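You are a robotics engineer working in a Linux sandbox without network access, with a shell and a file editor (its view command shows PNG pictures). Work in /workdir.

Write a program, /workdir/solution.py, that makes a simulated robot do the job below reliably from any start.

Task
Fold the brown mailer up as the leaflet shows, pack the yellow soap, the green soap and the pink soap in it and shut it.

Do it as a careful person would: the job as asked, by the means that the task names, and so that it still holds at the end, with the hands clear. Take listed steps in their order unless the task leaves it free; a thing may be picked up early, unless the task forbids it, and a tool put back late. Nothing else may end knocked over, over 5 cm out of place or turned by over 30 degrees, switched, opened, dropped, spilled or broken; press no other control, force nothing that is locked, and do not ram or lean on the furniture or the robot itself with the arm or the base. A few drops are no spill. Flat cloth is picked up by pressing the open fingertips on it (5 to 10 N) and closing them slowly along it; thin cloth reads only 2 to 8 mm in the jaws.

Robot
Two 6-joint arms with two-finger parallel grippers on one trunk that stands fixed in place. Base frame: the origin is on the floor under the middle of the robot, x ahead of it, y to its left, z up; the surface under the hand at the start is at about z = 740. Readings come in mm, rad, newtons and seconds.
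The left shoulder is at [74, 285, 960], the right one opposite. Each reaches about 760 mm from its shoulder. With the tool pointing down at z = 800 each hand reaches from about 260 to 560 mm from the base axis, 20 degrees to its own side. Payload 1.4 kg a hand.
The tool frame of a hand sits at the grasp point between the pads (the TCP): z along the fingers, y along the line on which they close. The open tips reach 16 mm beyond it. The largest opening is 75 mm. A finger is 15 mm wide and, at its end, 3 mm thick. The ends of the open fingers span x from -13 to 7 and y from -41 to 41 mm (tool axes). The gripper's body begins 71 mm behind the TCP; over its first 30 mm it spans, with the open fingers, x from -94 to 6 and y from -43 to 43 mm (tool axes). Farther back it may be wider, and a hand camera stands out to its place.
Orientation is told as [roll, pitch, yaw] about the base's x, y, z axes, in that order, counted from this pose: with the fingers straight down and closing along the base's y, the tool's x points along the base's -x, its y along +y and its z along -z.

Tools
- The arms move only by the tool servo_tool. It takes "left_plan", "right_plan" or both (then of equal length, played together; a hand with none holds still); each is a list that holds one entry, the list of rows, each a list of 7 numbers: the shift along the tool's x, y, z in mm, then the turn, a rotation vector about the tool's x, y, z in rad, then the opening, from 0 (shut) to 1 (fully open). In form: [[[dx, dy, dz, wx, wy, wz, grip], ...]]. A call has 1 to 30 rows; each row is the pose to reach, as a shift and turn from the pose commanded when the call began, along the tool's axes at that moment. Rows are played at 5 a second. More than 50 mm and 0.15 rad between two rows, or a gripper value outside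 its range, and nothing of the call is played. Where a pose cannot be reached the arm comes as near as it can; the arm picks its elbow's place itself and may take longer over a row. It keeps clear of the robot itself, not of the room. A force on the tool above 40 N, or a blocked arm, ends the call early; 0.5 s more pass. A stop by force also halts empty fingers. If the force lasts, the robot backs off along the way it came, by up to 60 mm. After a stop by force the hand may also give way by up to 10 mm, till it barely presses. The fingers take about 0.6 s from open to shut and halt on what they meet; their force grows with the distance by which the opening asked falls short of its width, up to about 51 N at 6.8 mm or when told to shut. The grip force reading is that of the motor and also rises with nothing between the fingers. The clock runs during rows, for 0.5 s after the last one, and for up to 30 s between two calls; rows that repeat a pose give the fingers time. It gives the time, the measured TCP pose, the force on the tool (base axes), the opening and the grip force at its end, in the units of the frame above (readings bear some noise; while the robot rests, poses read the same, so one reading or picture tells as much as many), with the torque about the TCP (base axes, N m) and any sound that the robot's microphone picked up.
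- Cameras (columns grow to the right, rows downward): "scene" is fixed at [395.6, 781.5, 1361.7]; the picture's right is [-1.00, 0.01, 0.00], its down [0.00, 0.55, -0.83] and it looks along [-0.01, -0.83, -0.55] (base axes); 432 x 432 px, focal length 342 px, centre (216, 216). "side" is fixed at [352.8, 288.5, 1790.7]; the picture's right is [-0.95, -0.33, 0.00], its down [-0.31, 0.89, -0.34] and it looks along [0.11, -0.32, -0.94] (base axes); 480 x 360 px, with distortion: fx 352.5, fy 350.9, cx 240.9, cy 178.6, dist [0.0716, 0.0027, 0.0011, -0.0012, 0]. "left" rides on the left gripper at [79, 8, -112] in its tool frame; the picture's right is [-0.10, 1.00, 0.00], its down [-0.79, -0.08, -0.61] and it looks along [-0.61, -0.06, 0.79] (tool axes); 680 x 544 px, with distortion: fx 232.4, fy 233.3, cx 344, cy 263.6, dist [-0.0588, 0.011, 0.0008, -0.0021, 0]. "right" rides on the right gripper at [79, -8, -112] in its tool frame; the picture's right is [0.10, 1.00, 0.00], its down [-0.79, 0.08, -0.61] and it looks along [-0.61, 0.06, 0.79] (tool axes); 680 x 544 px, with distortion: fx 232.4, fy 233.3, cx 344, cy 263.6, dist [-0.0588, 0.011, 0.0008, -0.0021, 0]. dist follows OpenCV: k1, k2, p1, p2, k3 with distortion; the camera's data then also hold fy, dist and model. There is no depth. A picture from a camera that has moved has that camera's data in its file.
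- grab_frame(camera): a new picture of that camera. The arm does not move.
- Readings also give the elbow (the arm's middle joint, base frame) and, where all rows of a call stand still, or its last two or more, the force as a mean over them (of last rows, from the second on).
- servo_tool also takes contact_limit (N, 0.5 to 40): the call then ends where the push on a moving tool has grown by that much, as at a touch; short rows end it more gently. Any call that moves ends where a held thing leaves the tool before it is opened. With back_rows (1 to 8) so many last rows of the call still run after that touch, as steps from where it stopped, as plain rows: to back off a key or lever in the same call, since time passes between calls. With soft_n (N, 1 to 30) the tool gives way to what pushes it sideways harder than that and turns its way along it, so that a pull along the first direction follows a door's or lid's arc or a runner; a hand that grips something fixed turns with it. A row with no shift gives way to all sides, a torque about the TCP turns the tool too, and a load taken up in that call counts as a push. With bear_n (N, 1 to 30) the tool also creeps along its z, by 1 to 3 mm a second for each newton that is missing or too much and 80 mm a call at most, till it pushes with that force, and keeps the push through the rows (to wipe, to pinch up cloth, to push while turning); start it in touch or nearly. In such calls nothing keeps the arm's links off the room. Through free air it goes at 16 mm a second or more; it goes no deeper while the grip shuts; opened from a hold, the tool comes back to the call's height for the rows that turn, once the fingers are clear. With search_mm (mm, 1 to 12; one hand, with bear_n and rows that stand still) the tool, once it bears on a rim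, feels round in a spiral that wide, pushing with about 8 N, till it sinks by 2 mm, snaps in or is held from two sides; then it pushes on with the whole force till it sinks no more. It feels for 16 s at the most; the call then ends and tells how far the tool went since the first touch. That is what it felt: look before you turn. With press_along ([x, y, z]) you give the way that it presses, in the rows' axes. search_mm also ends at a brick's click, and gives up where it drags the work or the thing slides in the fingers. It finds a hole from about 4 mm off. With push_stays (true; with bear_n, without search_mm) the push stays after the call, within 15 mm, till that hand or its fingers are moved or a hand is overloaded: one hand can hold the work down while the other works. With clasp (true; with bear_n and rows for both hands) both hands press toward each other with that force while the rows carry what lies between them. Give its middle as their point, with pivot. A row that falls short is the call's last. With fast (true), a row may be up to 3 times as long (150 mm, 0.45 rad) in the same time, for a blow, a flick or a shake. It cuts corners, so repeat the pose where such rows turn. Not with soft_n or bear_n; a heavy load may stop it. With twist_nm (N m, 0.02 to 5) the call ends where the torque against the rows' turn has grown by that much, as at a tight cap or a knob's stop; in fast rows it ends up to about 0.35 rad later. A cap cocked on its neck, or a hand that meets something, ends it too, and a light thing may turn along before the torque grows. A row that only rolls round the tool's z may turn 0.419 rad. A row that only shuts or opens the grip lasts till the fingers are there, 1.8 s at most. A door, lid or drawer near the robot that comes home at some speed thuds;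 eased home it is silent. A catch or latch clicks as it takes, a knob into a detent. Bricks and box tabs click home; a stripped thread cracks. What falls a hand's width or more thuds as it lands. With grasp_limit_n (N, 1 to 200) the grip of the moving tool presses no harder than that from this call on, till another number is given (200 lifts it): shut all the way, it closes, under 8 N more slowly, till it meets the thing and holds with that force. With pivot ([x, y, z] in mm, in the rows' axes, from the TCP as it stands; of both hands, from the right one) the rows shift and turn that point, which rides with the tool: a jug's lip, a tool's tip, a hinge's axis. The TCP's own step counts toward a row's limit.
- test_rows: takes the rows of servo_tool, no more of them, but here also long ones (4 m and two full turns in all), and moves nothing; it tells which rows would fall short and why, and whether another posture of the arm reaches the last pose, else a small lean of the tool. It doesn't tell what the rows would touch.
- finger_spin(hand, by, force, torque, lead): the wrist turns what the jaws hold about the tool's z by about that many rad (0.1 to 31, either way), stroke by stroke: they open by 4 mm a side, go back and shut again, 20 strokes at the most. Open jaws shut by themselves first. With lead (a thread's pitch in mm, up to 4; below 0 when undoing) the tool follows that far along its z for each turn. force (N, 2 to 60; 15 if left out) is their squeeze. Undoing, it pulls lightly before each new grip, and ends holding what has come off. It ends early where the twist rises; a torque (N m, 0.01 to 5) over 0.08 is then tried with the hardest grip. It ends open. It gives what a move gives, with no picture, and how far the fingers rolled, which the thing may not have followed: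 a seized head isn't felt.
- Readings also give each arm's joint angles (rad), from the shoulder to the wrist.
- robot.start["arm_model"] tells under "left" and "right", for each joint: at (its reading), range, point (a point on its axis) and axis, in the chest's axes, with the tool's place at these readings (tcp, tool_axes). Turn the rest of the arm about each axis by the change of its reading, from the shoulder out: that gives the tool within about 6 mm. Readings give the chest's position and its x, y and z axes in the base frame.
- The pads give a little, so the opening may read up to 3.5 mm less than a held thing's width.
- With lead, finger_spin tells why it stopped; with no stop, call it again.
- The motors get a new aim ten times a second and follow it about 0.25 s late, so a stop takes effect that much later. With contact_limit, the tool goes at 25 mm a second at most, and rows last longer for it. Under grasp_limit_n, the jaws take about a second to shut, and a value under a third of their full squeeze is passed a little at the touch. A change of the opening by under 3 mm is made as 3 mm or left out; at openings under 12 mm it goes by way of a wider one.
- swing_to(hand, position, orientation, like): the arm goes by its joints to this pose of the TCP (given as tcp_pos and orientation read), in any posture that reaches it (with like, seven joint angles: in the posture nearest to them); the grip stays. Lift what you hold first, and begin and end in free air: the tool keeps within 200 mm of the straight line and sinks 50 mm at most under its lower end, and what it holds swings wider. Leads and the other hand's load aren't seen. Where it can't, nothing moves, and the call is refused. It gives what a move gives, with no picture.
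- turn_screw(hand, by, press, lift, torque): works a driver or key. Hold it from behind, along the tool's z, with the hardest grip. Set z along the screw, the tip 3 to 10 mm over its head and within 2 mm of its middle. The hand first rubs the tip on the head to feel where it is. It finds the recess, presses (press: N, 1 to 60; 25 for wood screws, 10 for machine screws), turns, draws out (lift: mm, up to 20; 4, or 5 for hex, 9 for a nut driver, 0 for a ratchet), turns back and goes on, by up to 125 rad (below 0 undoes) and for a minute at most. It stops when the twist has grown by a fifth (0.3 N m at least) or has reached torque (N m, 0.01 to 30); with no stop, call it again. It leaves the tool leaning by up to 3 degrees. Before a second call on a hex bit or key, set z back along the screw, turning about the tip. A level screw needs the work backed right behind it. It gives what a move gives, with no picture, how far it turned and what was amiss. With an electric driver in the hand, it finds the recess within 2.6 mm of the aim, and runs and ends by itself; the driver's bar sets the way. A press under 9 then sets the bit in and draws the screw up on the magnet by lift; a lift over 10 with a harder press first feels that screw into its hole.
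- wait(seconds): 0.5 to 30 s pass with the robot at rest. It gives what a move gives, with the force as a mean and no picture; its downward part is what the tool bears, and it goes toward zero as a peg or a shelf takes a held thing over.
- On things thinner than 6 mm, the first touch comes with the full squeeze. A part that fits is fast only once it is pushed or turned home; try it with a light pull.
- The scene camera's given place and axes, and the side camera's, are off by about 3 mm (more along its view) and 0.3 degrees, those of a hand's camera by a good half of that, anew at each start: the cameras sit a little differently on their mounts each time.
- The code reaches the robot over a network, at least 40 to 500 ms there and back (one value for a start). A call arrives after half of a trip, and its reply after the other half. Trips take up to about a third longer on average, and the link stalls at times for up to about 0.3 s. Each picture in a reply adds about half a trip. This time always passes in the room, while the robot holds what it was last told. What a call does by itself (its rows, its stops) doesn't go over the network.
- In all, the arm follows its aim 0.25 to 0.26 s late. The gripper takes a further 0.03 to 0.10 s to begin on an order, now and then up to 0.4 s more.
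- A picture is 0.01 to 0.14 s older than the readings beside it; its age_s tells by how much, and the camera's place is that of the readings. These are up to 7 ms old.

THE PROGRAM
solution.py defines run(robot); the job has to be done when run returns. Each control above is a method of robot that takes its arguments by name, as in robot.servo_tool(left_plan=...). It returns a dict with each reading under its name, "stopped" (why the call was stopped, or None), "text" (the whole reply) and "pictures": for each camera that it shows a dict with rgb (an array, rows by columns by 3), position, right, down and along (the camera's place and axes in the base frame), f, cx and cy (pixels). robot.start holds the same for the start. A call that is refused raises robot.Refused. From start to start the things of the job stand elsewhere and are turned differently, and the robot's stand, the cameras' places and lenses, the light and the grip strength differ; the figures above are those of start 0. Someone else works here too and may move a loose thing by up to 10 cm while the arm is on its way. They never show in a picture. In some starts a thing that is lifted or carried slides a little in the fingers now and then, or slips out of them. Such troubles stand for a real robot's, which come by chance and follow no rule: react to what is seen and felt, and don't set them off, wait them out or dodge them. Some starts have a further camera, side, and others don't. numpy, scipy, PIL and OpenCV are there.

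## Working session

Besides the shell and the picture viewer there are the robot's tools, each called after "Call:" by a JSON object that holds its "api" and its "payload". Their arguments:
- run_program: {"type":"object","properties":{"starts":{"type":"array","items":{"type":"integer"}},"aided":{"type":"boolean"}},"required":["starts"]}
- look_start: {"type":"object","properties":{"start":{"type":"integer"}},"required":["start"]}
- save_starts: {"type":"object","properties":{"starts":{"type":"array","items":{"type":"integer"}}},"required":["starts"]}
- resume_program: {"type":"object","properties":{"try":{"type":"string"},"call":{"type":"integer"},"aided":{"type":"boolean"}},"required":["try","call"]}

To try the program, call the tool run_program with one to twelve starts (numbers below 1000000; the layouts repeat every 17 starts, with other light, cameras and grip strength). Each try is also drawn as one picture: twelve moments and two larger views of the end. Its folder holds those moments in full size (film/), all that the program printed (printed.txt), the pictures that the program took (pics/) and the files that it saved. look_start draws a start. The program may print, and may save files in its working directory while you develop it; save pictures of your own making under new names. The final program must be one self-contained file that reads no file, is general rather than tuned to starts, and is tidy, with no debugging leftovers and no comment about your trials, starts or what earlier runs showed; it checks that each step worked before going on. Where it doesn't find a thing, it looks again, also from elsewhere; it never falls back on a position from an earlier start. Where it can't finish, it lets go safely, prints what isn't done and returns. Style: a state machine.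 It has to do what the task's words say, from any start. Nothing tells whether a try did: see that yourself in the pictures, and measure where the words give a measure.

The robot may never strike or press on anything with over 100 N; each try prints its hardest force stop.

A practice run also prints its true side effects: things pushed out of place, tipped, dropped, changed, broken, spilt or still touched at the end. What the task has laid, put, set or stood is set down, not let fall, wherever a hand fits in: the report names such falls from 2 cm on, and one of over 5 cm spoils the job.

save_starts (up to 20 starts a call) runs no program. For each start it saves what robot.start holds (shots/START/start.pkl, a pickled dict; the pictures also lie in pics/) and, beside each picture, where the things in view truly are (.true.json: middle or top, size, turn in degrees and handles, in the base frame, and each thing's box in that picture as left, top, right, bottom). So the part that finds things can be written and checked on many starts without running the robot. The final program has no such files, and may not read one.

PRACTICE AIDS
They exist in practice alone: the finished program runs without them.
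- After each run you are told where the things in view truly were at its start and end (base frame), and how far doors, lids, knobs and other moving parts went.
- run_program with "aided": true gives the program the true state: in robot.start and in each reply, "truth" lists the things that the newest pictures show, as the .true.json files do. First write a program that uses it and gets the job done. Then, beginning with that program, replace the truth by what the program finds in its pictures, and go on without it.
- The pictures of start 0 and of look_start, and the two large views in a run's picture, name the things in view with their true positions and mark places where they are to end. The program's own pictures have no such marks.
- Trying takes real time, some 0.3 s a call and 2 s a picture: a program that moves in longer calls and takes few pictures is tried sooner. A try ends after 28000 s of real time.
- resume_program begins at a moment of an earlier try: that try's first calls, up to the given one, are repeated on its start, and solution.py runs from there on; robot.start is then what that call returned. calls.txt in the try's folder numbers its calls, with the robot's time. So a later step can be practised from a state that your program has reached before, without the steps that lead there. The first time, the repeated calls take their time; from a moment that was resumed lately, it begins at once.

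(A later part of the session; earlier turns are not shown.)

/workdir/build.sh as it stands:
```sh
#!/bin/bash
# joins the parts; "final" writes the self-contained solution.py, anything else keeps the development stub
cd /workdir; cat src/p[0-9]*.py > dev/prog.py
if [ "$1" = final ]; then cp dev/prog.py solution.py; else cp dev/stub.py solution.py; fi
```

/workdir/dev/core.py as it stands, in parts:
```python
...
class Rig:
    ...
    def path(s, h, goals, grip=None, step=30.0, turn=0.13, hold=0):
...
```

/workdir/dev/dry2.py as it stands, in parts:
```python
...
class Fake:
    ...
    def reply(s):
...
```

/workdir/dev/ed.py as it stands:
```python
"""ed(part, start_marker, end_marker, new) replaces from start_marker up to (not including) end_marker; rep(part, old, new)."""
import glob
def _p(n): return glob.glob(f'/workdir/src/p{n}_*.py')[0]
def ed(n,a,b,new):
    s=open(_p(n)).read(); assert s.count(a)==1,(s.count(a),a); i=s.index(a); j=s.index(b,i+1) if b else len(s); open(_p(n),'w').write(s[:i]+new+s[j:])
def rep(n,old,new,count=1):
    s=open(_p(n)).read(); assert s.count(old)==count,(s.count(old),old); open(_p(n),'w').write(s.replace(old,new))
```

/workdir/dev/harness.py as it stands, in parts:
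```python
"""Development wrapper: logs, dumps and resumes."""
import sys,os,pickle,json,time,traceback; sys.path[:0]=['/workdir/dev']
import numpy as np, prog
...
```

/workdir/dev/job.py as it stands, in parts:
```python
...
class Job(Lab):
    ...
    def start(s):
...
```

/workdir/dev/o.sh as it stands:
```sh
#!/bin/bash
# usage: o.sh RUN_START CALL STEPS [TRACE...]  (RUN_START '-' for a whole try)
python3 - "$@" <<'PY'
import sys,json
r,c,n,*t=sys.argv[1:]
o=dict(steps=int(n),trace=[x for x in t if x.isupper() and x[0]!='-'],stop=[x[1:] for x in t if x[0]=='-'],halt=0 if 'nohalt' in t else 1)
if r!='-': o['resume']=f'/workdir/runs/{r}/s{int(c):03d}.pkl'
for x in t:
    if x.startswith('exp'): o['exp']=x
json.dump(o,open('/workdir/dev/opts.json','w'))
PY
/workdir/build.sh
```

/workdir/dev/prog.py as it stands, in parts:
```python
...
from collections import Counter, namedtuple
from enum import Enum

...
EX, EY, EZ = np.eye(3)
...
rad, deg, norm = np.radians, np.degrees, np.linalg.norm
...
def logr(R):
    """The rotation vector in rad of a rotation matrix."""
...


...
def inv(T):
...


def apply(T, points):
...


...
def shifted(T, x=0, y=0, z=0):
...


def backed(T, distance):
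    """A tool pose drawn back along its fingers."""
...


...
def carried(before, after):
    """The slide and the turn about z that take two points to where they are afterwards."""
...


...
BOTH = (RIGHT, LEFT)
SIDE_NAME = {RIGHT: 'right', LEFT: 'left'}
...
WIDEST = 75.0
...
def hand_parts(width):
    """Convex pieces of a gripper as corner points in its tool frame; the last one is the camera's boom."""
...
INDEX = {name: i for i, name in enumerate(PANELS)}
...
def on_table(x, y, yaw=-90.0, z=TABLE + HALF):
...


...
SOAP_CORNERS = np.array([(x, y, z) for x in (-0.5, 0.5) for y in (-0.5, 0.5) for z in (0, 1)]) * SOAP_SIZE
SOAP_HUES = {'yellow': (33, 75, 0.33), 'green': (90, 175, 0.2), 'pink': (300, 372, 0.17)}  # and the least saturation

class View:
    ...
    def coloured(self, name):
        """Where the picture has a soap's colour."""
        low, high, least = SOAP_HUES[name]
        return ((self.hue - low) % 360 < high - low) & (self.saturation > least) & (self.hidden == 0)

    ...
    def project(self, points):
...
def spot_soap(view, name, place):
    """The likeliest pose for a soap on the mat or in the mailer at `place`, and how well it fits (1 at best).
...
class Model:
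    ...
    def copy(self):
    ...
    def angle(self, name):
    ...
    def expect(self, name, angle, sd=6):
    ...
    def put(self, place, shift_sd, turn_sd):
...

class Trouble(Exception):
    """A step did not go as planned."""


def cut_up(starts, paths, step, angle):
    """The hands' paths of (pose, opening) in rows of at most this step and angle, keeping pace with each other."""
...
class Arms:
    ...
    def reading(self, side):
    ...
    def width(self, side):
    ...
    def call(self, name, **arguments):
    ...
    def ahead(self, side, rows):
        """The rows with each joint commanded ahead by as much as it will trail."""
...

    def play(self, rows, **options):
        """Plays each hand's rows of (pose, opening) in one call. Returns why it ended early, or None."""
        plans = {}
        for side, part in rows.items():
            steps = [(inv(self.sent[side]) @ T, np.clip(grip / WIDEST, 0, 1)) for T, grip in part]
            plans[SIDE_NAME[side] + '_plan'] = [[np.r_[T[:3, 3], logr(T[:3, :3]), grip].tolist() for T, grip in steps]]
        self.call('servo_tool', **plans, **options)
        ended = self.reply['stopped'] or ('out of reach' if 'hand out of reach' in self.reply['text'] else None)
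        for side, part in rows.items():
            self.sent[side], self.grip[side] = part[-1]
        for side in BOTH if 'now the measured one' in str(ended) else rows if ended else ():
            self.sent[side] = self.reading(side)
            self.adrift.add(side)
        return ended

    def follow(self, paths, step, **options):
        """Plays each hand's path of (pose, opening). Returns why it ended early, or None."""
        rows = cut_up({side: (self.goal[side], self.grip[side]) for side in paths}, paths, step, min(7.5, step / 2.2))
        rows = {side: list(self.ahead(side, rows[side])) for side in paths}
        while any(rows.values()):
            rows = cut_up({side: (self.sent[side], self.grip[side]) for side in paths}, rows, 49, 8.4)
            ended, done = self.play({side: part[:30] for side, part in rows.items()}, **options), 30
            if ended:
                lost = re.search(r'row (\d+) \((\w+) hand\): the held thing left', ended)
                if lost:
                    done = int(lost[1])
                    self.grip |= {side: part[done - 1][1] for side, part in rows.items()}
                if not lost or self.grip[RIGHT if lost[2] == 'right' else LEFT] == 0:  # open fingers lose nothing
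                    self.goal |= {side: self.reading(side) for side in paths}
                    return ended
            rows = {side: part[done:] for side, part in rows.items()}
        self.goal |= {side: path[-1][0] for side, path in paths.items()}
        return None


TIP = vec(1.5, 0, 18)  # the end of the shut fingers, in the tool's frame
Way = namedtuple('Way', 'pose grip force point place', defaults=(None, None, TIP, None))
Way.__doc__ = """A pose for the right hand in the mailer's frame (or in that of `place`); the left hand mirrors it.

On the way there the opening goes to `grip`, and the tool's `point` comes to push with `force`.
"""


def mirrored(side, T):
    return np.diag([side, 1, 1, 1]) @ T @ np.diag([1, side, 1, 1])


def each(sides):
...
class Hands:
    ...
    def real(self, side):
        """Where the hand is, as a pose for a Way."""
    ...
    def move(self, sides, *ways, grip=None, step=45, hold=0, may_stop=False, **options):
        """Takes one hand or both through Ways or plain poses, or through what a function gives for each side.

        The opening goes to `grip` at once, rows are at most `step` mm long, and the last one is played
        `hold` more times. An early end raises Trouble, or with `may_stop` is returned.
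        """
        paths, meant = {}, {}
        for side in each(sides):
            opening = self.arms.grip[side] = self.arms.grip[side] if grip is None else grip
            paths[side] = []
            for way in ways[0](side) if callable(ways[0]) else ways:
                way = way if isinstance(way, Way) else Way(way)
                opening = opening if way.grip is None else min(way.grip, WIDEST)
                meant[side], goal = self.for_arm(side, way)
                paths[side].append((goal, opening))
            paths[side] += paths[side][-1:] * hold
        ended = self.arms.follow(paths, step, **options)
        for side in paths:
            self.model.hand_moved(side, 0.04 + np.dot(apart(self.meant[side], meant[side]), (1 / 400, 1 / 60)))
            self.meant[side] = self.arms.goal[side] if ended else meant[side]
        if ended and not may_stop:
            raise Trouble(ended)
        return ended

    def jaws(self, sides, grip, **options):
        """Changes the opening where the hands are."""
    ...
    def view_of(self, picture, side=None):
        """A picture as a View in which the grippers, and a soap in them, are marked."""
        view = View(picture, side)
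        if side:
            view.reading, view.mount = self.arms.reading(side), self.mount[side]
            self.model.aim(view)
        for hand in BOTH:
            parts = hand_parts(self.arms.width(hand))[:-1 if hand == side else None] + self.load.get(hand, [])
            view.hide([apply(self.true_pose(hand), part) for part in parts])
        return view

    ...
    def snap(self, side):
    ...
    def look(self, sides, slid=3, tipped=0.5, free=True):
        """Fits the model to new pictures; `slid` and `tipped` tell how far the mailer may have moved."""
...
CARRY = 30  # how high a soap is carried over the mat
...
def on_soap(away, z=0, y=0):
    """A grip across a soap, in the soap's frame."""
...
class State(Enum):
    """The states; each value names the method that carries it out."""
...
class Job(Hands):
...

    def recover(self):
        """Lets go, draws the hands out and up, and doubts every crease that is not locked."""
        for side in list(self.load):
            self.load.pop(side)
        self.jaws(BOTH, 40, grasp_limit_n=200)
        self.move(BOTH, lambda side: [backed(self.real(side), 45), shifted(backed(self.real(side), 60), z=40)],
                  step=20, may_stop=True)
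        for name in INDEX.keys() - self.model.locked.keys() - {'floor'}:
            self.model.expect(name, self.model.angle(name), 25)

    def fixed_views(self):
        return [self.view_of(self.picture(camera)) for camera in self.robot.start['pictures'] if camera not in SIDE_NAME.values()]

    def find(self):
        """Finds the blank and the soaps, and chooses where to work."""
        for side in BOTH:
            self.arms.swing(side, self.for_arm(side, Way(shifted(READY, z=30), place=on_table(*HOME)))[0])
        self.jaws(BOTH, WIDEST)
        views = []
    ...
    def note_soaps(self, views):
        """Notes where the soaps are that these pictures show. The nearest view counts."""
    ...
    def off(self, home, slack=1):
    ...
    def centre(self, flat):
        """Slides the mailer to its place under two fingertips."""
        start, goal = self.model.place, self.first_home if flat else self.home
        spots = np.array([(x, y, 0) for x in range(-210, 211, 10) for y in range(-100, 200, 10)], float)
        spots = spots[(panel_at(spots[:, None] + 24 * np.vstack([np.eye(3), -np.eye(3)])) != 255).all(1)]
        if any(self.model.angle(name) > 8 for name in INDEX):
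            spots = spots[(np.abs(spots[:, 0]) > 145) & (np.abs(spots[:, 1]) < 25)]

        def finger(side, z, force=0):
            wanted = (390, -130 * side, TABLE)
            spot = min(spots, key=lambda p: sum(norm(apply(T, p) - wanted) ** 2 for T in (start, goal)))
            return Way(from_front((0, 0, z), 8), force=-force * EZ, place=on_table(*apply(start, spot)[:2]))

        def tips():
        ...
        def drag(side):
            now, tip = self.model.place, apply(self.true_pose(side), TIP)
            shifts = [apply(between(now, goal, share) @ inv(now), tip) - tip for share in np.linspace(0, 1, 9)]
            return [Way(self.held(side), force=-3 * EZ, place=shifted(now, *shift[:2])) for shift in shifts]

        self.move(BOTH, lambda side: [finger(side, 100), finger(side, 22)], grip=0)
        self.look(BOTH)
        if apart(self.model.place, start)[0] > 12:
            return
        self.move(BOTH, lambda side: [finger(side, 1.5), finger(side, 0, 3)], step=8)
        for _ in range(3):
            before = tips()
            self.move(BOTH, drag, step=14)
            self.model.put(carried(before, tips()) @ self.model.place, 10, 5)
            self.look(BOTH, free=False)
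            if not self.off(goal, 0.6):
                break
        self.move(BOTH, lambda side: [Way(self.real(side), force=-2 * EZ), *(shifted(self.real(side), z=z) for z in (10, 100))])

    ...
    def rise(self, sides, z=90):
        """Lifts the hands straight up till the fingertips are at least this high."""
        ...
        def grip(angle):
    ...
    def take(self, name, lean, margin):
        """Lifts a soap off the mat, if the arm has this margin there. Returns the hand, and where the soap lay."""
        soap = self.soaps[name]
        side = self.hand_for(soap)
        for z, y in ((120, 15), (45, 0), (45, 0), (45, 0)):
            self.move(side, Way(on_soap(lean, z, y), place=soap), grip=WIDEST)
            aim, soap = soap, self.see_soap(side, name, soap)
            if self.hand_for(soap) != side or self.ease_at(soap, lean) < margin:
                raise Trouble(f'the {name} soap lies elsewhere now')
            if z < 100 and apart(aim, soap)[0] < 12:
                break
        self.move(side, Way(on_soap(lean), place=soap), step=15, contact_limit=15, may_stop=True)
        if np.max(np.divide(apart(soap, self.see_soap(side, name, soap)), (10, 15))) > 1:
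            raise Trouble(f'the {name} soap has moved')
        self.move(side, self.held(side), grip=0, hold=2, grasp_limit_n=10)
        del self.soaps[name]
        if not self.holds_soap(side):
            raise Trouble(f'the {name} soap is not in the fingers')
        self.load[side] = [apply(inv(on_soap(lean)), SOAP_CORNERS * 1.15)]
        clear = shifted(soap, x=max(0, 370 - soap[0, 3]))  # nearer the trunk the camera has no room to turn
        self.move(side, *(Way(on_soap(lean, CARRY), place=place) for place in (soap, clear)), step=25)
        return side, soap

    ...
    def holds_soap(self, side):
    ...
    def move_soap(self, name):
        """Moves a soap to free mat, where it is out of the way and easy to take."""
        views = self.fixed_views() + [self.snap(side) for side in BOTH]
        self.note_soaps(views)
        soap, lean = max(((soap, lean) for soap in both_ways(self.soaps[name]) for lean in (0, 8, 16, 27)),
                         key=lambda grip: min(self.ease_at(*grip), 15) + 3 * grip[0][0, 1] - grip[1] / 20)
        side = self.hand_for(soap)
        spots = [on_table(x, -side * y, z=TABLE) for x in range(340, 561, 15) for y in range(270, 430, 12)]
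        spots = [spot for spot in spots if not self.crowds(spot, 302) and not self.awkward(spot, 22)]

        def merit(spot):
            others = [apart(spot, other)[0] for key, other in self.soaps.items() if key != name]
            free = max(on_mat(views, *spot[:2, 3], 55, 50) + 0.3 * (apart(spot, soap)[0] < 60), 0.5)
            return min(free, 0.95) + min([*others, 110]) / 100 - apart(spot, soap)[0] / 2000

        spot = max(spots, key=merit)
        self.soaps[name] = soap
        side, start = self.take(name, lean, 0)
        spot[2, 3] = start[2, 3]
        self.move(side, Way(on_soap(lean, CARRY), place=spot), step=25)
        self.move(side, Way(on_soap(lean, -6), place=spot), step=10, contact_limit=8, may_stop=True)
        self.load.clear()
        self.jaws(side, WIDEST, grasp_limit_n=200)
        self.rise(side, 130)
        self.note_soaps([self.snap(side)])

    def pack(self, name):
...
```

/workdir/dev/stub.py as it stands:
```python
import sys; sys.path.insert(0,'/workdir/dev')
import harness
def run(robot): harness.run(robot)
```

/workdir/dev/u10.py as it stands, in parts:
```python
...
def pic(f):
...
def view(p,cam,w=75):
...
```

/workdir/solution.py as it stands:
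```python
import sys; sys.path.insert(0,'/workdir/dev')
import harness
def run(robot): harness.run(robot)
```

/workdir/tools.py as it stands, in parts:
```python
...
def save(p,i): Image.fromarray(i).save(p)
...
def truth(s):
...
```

Call:
{"api": "resume_program", "payload": {"try": "109_start11", "call": 290}}

```text
start 11: the program ran to its end; ended at 462 s after 4 calls; force stops 0; side effects: none; picture: runs/111_start11/film.png
truly, at the start (base frame, mm): brown mailer middle [416.0, 53.0, 741.0], turned -83.0 degrees; yellow soap middle [408.0, 406.0, 748.0], turned -82.0 degrees; brown mailer inside top [420.0, 53.0, 743.0], turned -83.0 degrees; green soap middle [389.0, -246.0, 748.0], turned -68.0 degrees; pink soap middle [575.0, -272.0, 748.0], turned -53.0 degrees; brown mailer right front ear middle [348.0, -73.0, 741.0], turned to -0.0 degrees (shut 90.0, open 0.0); brown mailer right wall top middle [435.0, -111.0, 741.0], turned to -0.0 degrees (shut 90.0, open 0.0); brown mailer right outer wall middle [431.0, -76.0, 741.0], turned to -0.0 degrees (shut 90.0, open 0.0); brown mailer right inner wall middle [439.0, -145.0, 741.0], turned to -0.0 degrees (shut 90.0, open 0.0); brown mailer left front ear middle [321.0, 160.0, 741.0], turned to -0.0 degrees (shut 90.0, open 0.0); brown mailer front wall middle [334.0, 43.0, 741.0], turned to 0.0 degrees (shut 90.0, open 0.0); brown mailer left outer wall middle [401.0, 182.0, 741.0], turned to -0.0 degrees (shut 90.0, open 0.0); brown mailer left wall top middle [397.0, 217.0, 741.0], turned to -0.0 degrees (shut 90.0, open 0.0); brown mailer left inner wall middle [393.0, 250.0, 741.0], turned to -0.0 degrees (shut 90.0, open 0.0); brown mailer right back ear middle [510.0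, -55.0, 741.0], turned to 0.0 degrees (shut 90.0, open 0.0); brown mailer left back ear middle [483.0, 179.0, 741.0], turned to 0.0 degrees (shut 90.0, open 0.0)
truly, at the end (base frame, mm): brown mailer middle [409.0, 23.0, 741.0], turned -91.0 degrees; yellow soap middle [418.0, 75.0, 751.0], turned -90.0 degrees; brown mailer inside top [413.0, 23.0, 743.0], turned -91.0 degrees; green soap middle [383.0, -282.0, 748.0], turned -90.0 degrees; pink soap middle [575.0, -272.0, 748.0], turned -53.0 degrees; brown mailer left lid wing middle [463.0, 132.0, 854.0], turned to -0.2 degrees (shut 90.0, open 0.0); brown mailer left wall top middle [410.0, 118.0, 805.0], turned to 81.5 degrees (shut 90.0, open 0.0); brown mailer left outer wall middle [410.0, 122.0, 773.0], turned to 89.6 degrees (shut 90.0, open 0.0); brown mailer left front ear middle [381.0, 119.0, 772.0], turned to 89.5 degrees (shut 90.0, open 0.0); brown mailer left inner wall middle [410.0, 115.0, 775.0], turned to 97.8 degrees (shut 90.0, open 0.0); brown mailer left back ear middle [439.0, 118.0, 772.0], turned to 89.5 degrees (shut 90.0, open 0.0); brown mailer tuck flap middle [463.0, 22.0, 932.0], turned to -0.0 degrees (shut 90.0, open 0.0); brown mailer lid middle [462.0, 22.0, 854.0], turned to -0.9 degrees (shut 90.0, open 0.0); brown mailer front wall middle [357.0, 24.0, 773.0], turned to 89.2 degrees (shut 90.0, open 0.0); brown mailer right lid wing middle [460.0, -88.0, 854.0], turned to -0.8 degrees (shut 90.0, open 0.0); brown mailer back wall middle [461.0, 22.0, 773.0], turned to 89.8 degrees (shut 90.0, open 0.0)
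truly, parts that move: brown mailer right front ear turns from 90 (shut) to 0 (open) degrees: -0 at the start, -0 to -0 on the way, -0 at the end; brown mailer right wall top turns from 90 (shut) to 0 (open) degrees: -0 at the start, -0 to 80.6 on the way, 80.6 at the end; brown mailer right outer wall turns from 90 (shut) to 0 (open) degrees: -0 at the start, -0 to 89.6 on the way, 89.6 at the end; brown mailer right inner wall turns from 90 (shut) to 0 (open) degrees: -0 at the start, -0 to 98.7 on the way, 98.7 at the end; brown mailer left front ear turns from 90 (shut) to 0 (open) degrees: -0 at the start, -0 to 89.5 on the way, 89.5 at the end; brown mailer front wall turns from 90 (shut) to 0 (open) degrees: 0 at the start, 0 to 89.2 on the way, 89.2 at the end; brown mailer left outer wall turns from 90 (shut) to 0 (open) degrees: -0 at the start, -0 to 89.6 on the way, 89.6 at the end; brown mailer left wall top turns from 90 (shut) to 0 (open) degrees: -0 at the start, -0 to 81.5 on the way, 81.5 at the end
```

```bash
cd /workdir; cat runs/111*/log.txt | cut -c1-300
```

```text
start [ 486.  -296.9  930. ] [386.3 191.7 927.2] 459.7 None
     > 292 right hand out of reach, approached as far as the arm can: row 1 (row 1: joint 4 at its end (1 is at the shoulder); short by 24.0 mm and 0.0 rad)
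there and back [ 514.7 -298.8  926.9] [387.3 193.3 929.8] 460.5 None
     > 293 right hand out of reach, approached as far as the arm can: row 1 (row 1: joint 4 at its end (1 is at the shoulder); short by 39.0 mm and 0.0 rad)
there [ 519.3 -298.9  927.8] [387.3 193.4 930.2] 461.3 None
back 80 [ 407.1 -299.5  931.5] [387.2 193.2 930.4] 462.3 None
```

```bash
cd /workdir; cat > /tmp/e1.py <<'E'
import sys; sys.path.insert(0,'/workdir/dev')
from ed import *
ed(4,"    def play(self","TIP = vec",'''    def play(self, rows, **options):
        """Plays each hand's rows of (pose, opening) in one call. Returns how many it got through, and what was amiss."""
        plans = {}
        for side, part in rows.items():
            steps = [(inv(self.sent[side]) @ T, np.clip(grip / WIDEST, 0, 1)) for T, grip in part]
            plans[SIDE_NAME[side] + '_plan'] = [[np.r_[T[:3, 3], logr(T[:3, :3]), grip].tolist() for T, grip in steps]]
        self.call('servo_tool', **plans, **options)
        stopped, amiss = self.reply['stopped'] or '', None
        short = re.search(r'(\\w+) hand out of reach.* short by (\\S+) mm and (\\S+) rad', self.reply['text'])
        last = re.search(r'row (\\d+)', stopped or (short[0] if short else ''))
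        done = int(last[1]) if last else MOST_ROWS
        for side, part in rows.items():
            self.sent[side], self.grip[side] = part[:done][-1]
        for side, name in SIDE_NAME.items():
            if stopped or short and short[1] == name:
                self.sent[side] = self.reading(side)
                self.adrift.add(side)
            if f'({name} hand): the held thing left' in stopped and self.grip[side] > 0:
                return done, None  # open fingers lose nothing
        if short and (float(short[2]) > 3 or float(short[3]) > 0.07):
            amiss = short[0]
        return done, stopped or amiss

    def follow(self, paths, step, **options):
        """Plays each hand's path of (pose, opening). Returns why it ended early, or None."""
        rows = cut_up({side: (self.goal[side], self.grip[side]) for side in paths}, paths, step, min(7.5, step / 2.2))
        rows = {side: list(self.ahead(side, rows[side])) for side in paths}
        while any(rows.values()):
            rows = cut_up({side: (self.sent[side], self.grip[side]) for side in paths}, rows, 49, 8.4)
            done, amiss = self.play({side: part[:MOST_ROWS] for side, part in rows.items()}, **options)
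            if amiss:
                self.goal |= {side: self.reading(side) for side in paths}
                return amiss
            rows = {side: part[done:] for side, part in rows.items()}
        self.goal |= {side: path[-1][0] for side, path in paths.items()}
        return None


''')
rep(4,'''class Trouble(Exception):''','''MOST_ROWS = 30


class Trouble(Exception):''')
rep(4,"        if ended and not may_stop:\n","        if ended and not (may_stop and self.arms.reply['stopped']):\n")
rep(4,"An early end raises Trouble, or with `may_stop` is returned.","An early end raises Trouble, unless it is a stop and `may_stop` is set.")
rep(4,"            raise Trouble(ended)\n        return ended\n","            raise Trouble(ended)\n")
rep(1,"from enum import Enum","from contextlib import suppress\nfrom enum import Enum")
# colours
rep(3,"SOAP_HUES = {'yellow': (33, 75, 0.33), 'green': (90, 175, 0.2), 'pink': (300, 372, 0.17)}  # and the least saturation",
"# Each soap's range of hues, its least saturation, and that where the picture is overexposed.\nSOAP_HUES = {'yellow': (33, 75, 0.33, 0.2), 'green': (90, 175, 0.2, 0.07), 'pink': (292, 372, 0.17, 0.035)}")
rep(3,'''        low, high, least = SOAP_HUES[name]
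        return ((self.hue - low) % 360 < high - low) & (self.saturation > least) & (self.hidden == 0)''','''        low, high, *least = SOAP_HUES[name]
        vivid = self.saturation > np.interp(self.colour.max(2), (238, 250), least)
        return ((self.hue - low) % 360 < high - low) & vivid & (self.hidden == 0)''')
# centre
rep(6,"force=-3 * EZ, place=shifted(now","force=-press * EZ, place=shifted(now")
rep(6,"finger(side, 0, 3)]","finger(side, 0, press)]")
rep(6,"        start, goal = self.model.place, self.first_home if flat else self.home\n","        start, goal = self.model.place, self.first_home if flat else self.home\n        press = 3.5 + 1.5 * self.tries[State.CENTRE, flat]\n")
rep(6,'''            self.model.put(carried(before, tips()) @ self.model.place, 10, 5)
            self.look(BOTH, free=False)
            if not self.off(goal, 0.6):
''','''            expected = carried(before, tips()) @ self.model.place
            self.model.put(expected, 10, 5)
            self.look(BOTH, free=False)
            if not self.off(goal, 0.6) or self.off(expected):
''')
ed(6,"    def recover(self):","    def fixed_views",'''    def recover(self):
        """Puts back a soap that is still held, lets go, draws the hands out, and doubts every loose crease."""
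        for side, load in list(self.load.items()):
            if self.holds_soap(side):
                with suppress(Trouble):
                    self.rise(side, 0 if norm(apply(self.real(side), TIP)[:2]) > 200 else 95)
                    self.put_down(side, load.lean, load.origin, apply(self.real(side), TIP)[2] - 5)
        self.load.clear()
        for side in BOTH:
            with suppress(Trouble):
                self.jaws(side, max(40, self.arms.width(side) + 10), grasp_limit_n=200)
                self.move(side, backed(self.real(side), 45), step=20)
            with suppress(Trouble):
                self.rise(side, 130)
        for name in INDEX.keys() - self.model.locked.keys() - {'floor'}:
            self.model.expect(name, self.model.angle(name), 25)

''')
rep(6,"        self.load[side] = [apply(inv(on_soap(lean)), SOAP_CORNERS * 1.15)]\n","        self.load[side] = Load(apply(inv(on_soap(lean)), SOAP_CORNERS * 1.15), lean, soap)\n")
rep(4,"            parts = hand_parts(self.arms.width(hand))[:-1 if hand == side else None] + self.load.get(hand, [])\n","            parts = hand_parts(self.arms.width(hand))[:-1 if hand == side else None]\n            parts += [self.load[hand].corners] if hand in self.load else []\n")
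rep(4,"def mirrored(side, T):",'''Load = namedtuple('Load', 'corners lean origin')
Load.__doc__ = "A soap in a hand: its corners in the tool's frame, the lean of the grip, and where it lay."


def mirrored(side, T):''')
rep(4,'''push with `force`.
"""


Load''','''push with `force`.
"""
Load''')
rep(6,'''        self.move(side, Way(on_soap(lean, CARRY), place=spot), step=25)
        self.move(side, Way(on_soap(lean, -6), place=spot), step=10, contact_limit=8, may_stop=True)
        self.load.clear()
        self.jaws(side, WIDEST, grasp_limit_n=200)
        self.rise(side, 130)
        self.note_soaps([self.snap(side)])
''','''        self.put_down(side, lean, spot)
        self.rise(side, 130)
        self.note_soaps([self.snap(side)])

    def put_down(self, side, lean, spot, height=CARRY):
        """Carries a soap to a spot on the mat, and sets it down."""
        self.move(side, *(Way(on_soap(lean, z), place=spot) for z in (height, CARRY)), step=25)
        self.move(side, Way(on_soap(lean, -6), place=spot), step=10, contact_limit=8, may_stop=True)
        self.load.clear()
        self.jaws(side, WIDEST, grasp_limit_n=200)
''')
rep(6,"        for side in each(sides):\n            self.arms.grip","",0) if 0 else None
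E
python3 /tmp/e1.py; ./build.sh; ls dev/*.py | tr '\n' ' '; grep -l "find_soaps\|spot_soap" dev/*.py
```

```text
dev/core.py dev/dbg.py dev/dry.py dev/dry2.py dev/ed.py dev/exp.py dev/exp2.py dev/exp3.py dev/exp4.py dev/exp_home.py dev/harness.py dev/job.py dev/lab.py dev/model.py dev/ops.py dev/outline.py dev/pics.py dev/plan.py dev/prog.py dev/see.py dev/show.py dev/stub.py dev/t1.py dev/t10.py dev/t11.py dev/t12.py dev/t13.py dev/t14.py dev/t15.py dev/t16.py dev/t17.py dev/t18.py dev/t19.py dev/t2.py dev/t20.py dev/t21.py dev/t22.py dev/t23.py dev/t3.py dev/t4.py dev/t5.py dev/t6.py dev/t7.py dev/t8.py dev/t9.py dev/track.py dev/u1.py dev/u10.py dev/u11.py dev/u12.py dev/u13.py dev/u14.py dev/u2.py dev/u3.py dev/u4.py dev/u5.py dev/u6.py dev/u7.py dev/u8.py dev/u9.py dev/vs.py dev/ops.py
dev/prog.py
dev/see.py
dev/t13.py
dev/u10.py
dev/u12.py
```

```bash
cd /workdir; cat dev/u10.py; echo ------; cat dev/u12.py; ls shots | tr '\n' ' '
```

```text
import sys,json,glob; sys.path[:0]=['/workdir/dev','/workdir']
from prog import *
import tools
from PIL import Image
def pic(f):
    d=json.load(open(f[:-4]+'.json')); d['rgb']=np.array(Image.open(f).convert('RGB')); return d
def view(p,cam,w=75):
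    side={'left':-1,'right':1}.get(cam); v=View(p,side)
    if side: v.hide([apply(v.place@inv(nominal_mount(side)),part) for part in hand_parts(w)[:-1]])
    return v
if __name__=='__main__':
  if len(sys.argv)>1:
    for f in sorted(glob.glob(f'/workdir/runs/{sys.argv[1]}/pics/*.png')):
        if int(f.split('/')[-1][:3])<int(sys.argv[2]): continue
        print(f.split('/')[-1][:-4],{n[0]:(*s[:2,3].round().astype(int).tolist(),round(yaw_of(s))) for n,s in find_soaps(view(pic(f),f.split('_')[-1][:-4]),SOAP_HUES).items()})
  else:
    for d in sorted(glob.glob('/workdir/shots/*'),key=lambda d:int(d.split('/')[-1])):
        k=int(d.split('/')[-1]); st=tools.start(k); T=tools.truth(k); out=[]
        for c,p in st['pictures'].items():
            F=find_soaps(view(p,c),SOAP_HUES); out.append(c[:2]+':'+','.join(f"{n[0]}{norm(s[:2,3]-T[n+' soap']['centre'][:2]):.0f}/{abs((yaw_of(s)-T[n+' soap']['yaw']+90)%180-90):.0f}" for n,s in F.items() if n+' soap' in T))
        print(k,*out)
------
import sys,json,glob,time; sys.path[:0]=['/workdir/dev','/workdir']
from u10 import *
good=[];bad=[]
for k in range(17):
    st=tools.start(k); T=tools.truth(k); out=[]
    for c,p in st['pictures'].items():
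        v=view(p,c); o=''
        for n in SOAP_HUES:
            g,f=spot_soap(v,n); t=T.get(n+' soap')
            ok=t is not None and norm(g[:2,3]-t['centre'][:2])<(25 if c in('scene','side') else 75)
            (good if ok else bad).append(f)
            if ok:
                s=fit_soap(v,g); o+=f" {n[0]}{f*100:.0f}:{norm(s[:2,3]-t['centre'][:2]):.0f}/{abs((yaw_of(s)-t['yaw']+90)%180-90):.0f}"
            elif f>.4: o+=f" !{n[0]}{f*100:.0f}{g[:2,3].round()}"
        out.append(c[:2]+o)
    print(k,' | '.join(out))
print(np.sort(bad)[-8:],np.percentile(good,(5,10,25,50)))
0 1 10 11 12 13 14 15 16 2 3 4 5 6 7 8 9 
```

```bash
cd /workdir; cat > dev/u12.py <<'E'
import sys,json,glob,time; sys.path[:0]=['/workdir/dev','/workdir']
from u10 import *
good=[];bad=[]; far=on_table(2000,0)
for k in range(17):
    st=tools.start(k); T=tools.truth(k); out=[]
    for c,p in st['pictures'].items():
        v=view(p,c); o=''
        for n in SOAP_HUES:
            g,f=spot_soap(v,n,far); t=T.get(n+' soap')
            ok=t is not None and norm(g[:2,3]-t['centre'][:2])<(25 if c in('scene','side') else 75)
            (good if ok else bad).append(f)
            if (ok and f<.72) or (not ok and f>.55): o+=f" {'' if ok else '!'}{n[0]}{f*100:.0f}"
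        if o: out.append(c[:2]+o)
    if out: print(k,' | '.join(out))
print(np.sort(bad)[-8:],np.percentile(good,(5,10,25,50)))
v=view(pic('/workdir/runs/109_start9/pics/053_right.png'),'right'); print([(n,spot_soap(v,n,far)[1]) for n in SOAP_HUES])
E
python3 dev/u12.py
```

```text
0 ri p0 | si y72 g18
1 ri !y88 | le !p78 | si !y56
2 si !y57 p5
6 le y40 | si g8
7 le !y68
10 ri p32
11 le y66 | si y69
12 sc p38
13 ri !y63
14 ri y60 p62
15 ri g52 | si y64
16 ri !y59 p18
[0.5085152  0.55619055 0.5730544  0.58953255 0.6289701  0.67760646
 0.78449184 0.8848889 ] [0.59402411 0.7552803  0.93220764 0.9831962 ]
[('yellow', np.float32(0.45690987)), ('green', np.float32(0.08067904)), ('pink', np.float32(0.99009836))]
```

```bash
cd /workdir; cat > /tmp/t8.py <<'E'
import sys; sys.path[:0]=['/workdir/dev','/workdir']
from u10 import *
ims=[]
for k,c,n in ((1,'right','yellow'),(1,'left','pink'),(7,'left','yellow')):
    p=tools.start(k)['pictures'][c]; v=view(p,c); g,f=spot_soap(v,n,on_table(2000,0)); print(k,c,n,g[:2,3],tools.truth(k)[n+' soap']['centre'])
    im=p['rgb'].copy(); cv2.circle(im,tuple(v.project(g[:3,3]).astype(int).tolist()),25,(255,0,0),2); ims.append(cv2.resize(im,(480,384)))
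Image.fromarray(np.hstack(ims)).save('/workdir/tmp/m.png')
E
python3 /tmp/t8.py
```

```text
1 right yellow [351. -32.] [396.0, 376.0, 748.0]
1 left pink [ 450. -194.] [479.0, -274.0, 748.0]
7 left yellow [405. -83.] [442.0, 397.0, 748.0]
```

View /workdir/tmp/m.png

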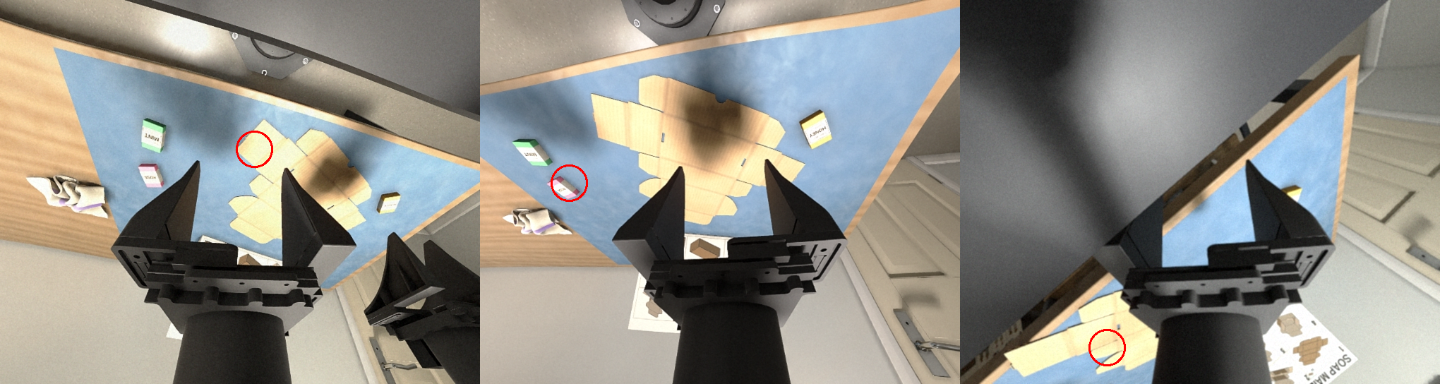

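```bash
cd /workdir; sed -i "s/(33, 75, 0.33, 0.2)/(33, 75, 0.33, 0.36)/" src/p3_sight.py; dev/o.sh 109_start10 250 99 nohalt; python3 dev/u12.py | tail -n 3
```

```text
[0.44341055 0.5085152  0.5159549  0.5730544  0.58953255 0.6039201
 0.6254428  0.78449184] [0.3760079  0.65909383 0.9250775  0.98306763]
[('yellow', np.float32(0.3652552)), ('green', np.float32(0.08067904)), ('pink', np.float32(0.99009836))]
```

Call:
{"api": "resume_program", "payload": {"try": "109_start10", "call": 250, "aided": true}}

```text
start 10: the program ran to its end; ended at 643 s after 167 calls; force stops 0; side effects: none; picture: runs/112_start10/film.png
truly, at the start (base frame, mm): brown mailer middle [354.0, 63.0, 741.0], turned -87.0 degrees; yellow soap middle [370.0, 353.0, 748.0], turned -60.0 degrees; brown mailer inside top [358.0, 64.0, 743.0], turned -87.0 degrees; green soap middle [343.0, -305.0, 748.0], turned -105.0 degrees; pink soap middle [484.0, -317.0, 748.0], turned -124.0 degrees; brown mailer left front ear middle [266.0, 176.0, 741.0], turned to -0.0 degrees (shut 90.0, open 0.0); brown mailer front wall middle [271.0, 59.0, 741.0], turned to 0.0 degrees (shut 90.0, open 0.0); brown mailer left outer wall middle [347.0, 193.0, 741.0], turned to -0.0 degrees (shut 90.0, open 0.0); brown mailer left wall top middle [345.0, 228.0, 741.0], turned to -0.0 degrees (shut 90.0, open 0.0); brown mailer left back ear middle [429.0, 185.0, 741.0], turned to 0.0 degrees (shut 90.0, open 0.0); brown mailer back wall middle [437.0, 68.0, 741.0], turned to -0.0 degrees (shut 90.0, open 0.0); brown mailer left inner wall middle [344.0, 262.0, 741.0], turned to -0.0 degrees (shut 90.0, open 0.0); brown mailer right front ear middle [279.0, -58.0, 741.0], turned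 to -0.0 degrees (shut 90.0, open 0.0); brown mailer right outer wall middle [361.0, -66.0, 741.0], turned to -0.0 degrees (shut 90.0, open 0.0); brown mailer right inner wall middle [365.0, -135.0, 741.0], turned to -0.0 degrees (shut 90.0, open 0.0); brown mailer right wall top middle [363.0, -101.0, 741.0], turned to -0.0 degrees (shut 90.0, open 0.0)
truly, at the end (base frame, mm): brown mailer middle [392.0, 15.0, 741.0], turned -87.0 degrees; yellow soap middle [407.0, 71.0, 751.0], turned -87.0 degrees; brown mailer inside top [396.0, 15.0, 743.0], turned -87.0 degrees; green soap middle [412.0, -41.0, 751.0], turned -87.0 degrees; pink soap middle [410.0, 15.0, 751.0], turned -87.0 degrees; brown mailer left wall top middle [387.0, 110.0, 805.0], turned to 81.5 degrees (shut 90.0, open 0.0); brown mailer right wall top middle [397.0, -80.0, 805.0], turned to 79.8 degrees (shut 90.0, open 0.0); brown mailer left outer wall middle [387.0, 113.0, 773.0], turned to 89.6 degrees (shut 90.0, open 0.0); brown mailer left lid wing middle [389.0, 102.0, 779.0], turned to 89.1 degrees (shut 90.0, open 0.0); brown mailer left inner wall middle [387.0, 106.0, 775.0], turned to 97.8 degrees (shut 90.0, open 0.0); brown mailer left front ear middle [358.0, 108.0, 772.0], turned to 89.5 degrees (shut 90.0, open 0.0); brown mailer right front ear middle [367.0, -82.0, 772.0], turned to 89.5 degrees (shut 90.0, open 0.0); brown mailer right lid wing middle [398.0, -73.0, 779.0], turned to 89.1 degrees (shut 90.0, open 0.0); brown mailer right outer wall middle [397.0, -84.0, 773.0], turned to 89.6 degrees (shut 90.0, open 0.0); brown mailer right inner wall middle [397.0, -77.0, 775.0], turned to 99.4 degrees (shut 90.0, open 0.0); brown mailer left back ear middle [415.0, 111.0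, 771.0], turned to 89.5 degrees (shut 90.0, open 0.0)
truly, parts that move: brown mailer left front ear turns from 90 (shut) to 0 (open) degrees: -0 at the start, -27.9 to 159.6 on the way, 89.5 at the end; brown mailer front wall turns from 90 (shut) to 0 (open) degrees: 0 at the start, 0 to 146.5 on the way, 89.2 at the end; brown mailer left outer wall turns from 90 (shut) to 0 (open) degrees: -0 at the start, -0 to 90.4 on the way, 89.6 at the end; brown mailer left wall top turns from 90 (shut) to 0 (open) degrees: -0 at the start, -0 to 81.8 on the way, 81.5 at the end; brown mailer left back ear turns from 90 (shut) to 0 (open) degrees: 0 at the start, 0 to 157.9 on the way, 89.5 at the end; brown mailer back wall turns from 90 (shut) to 0 (open) degrees: -0 at the start, -0 to 92.8 on the way, 91.2 at the end; brown mailer left inner wall turns from 90 (shut) to 0 (open) degrees: -0 at the start, -0 to 110.3 on the way, 97.8 at the end; brown mailer right front ear turns from 90 (shut) to 0 (open) degrees: -0 at the start, -27.9 to 156.4 on the way, 89.5 at the end
Trouble in PACK: stopped in row 7 (right hand): the held thing left the tool; the commanded pose is now the measured one
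The mailer is folded, packed and shut.
```

```bash
cd /workdir; dev/sum.sh 112
```

```text
--- 112_start10
Pagr@250 !! TROUBLE Trouble('stopped in row 7 (right hand): the held thing left the tool; the commanded pose is now the measured one') [1756, 57] Re@262 Pagr@274 Papi@298 CrWi@322 CrTu@339 WiIn@354 TuIn@376 PrHo@408 END (<State.DONE: 'done'>,)
```

```bash
cd /workdir; dev/o.sh - 0 34 nohalt
```

```text
(no output)
```

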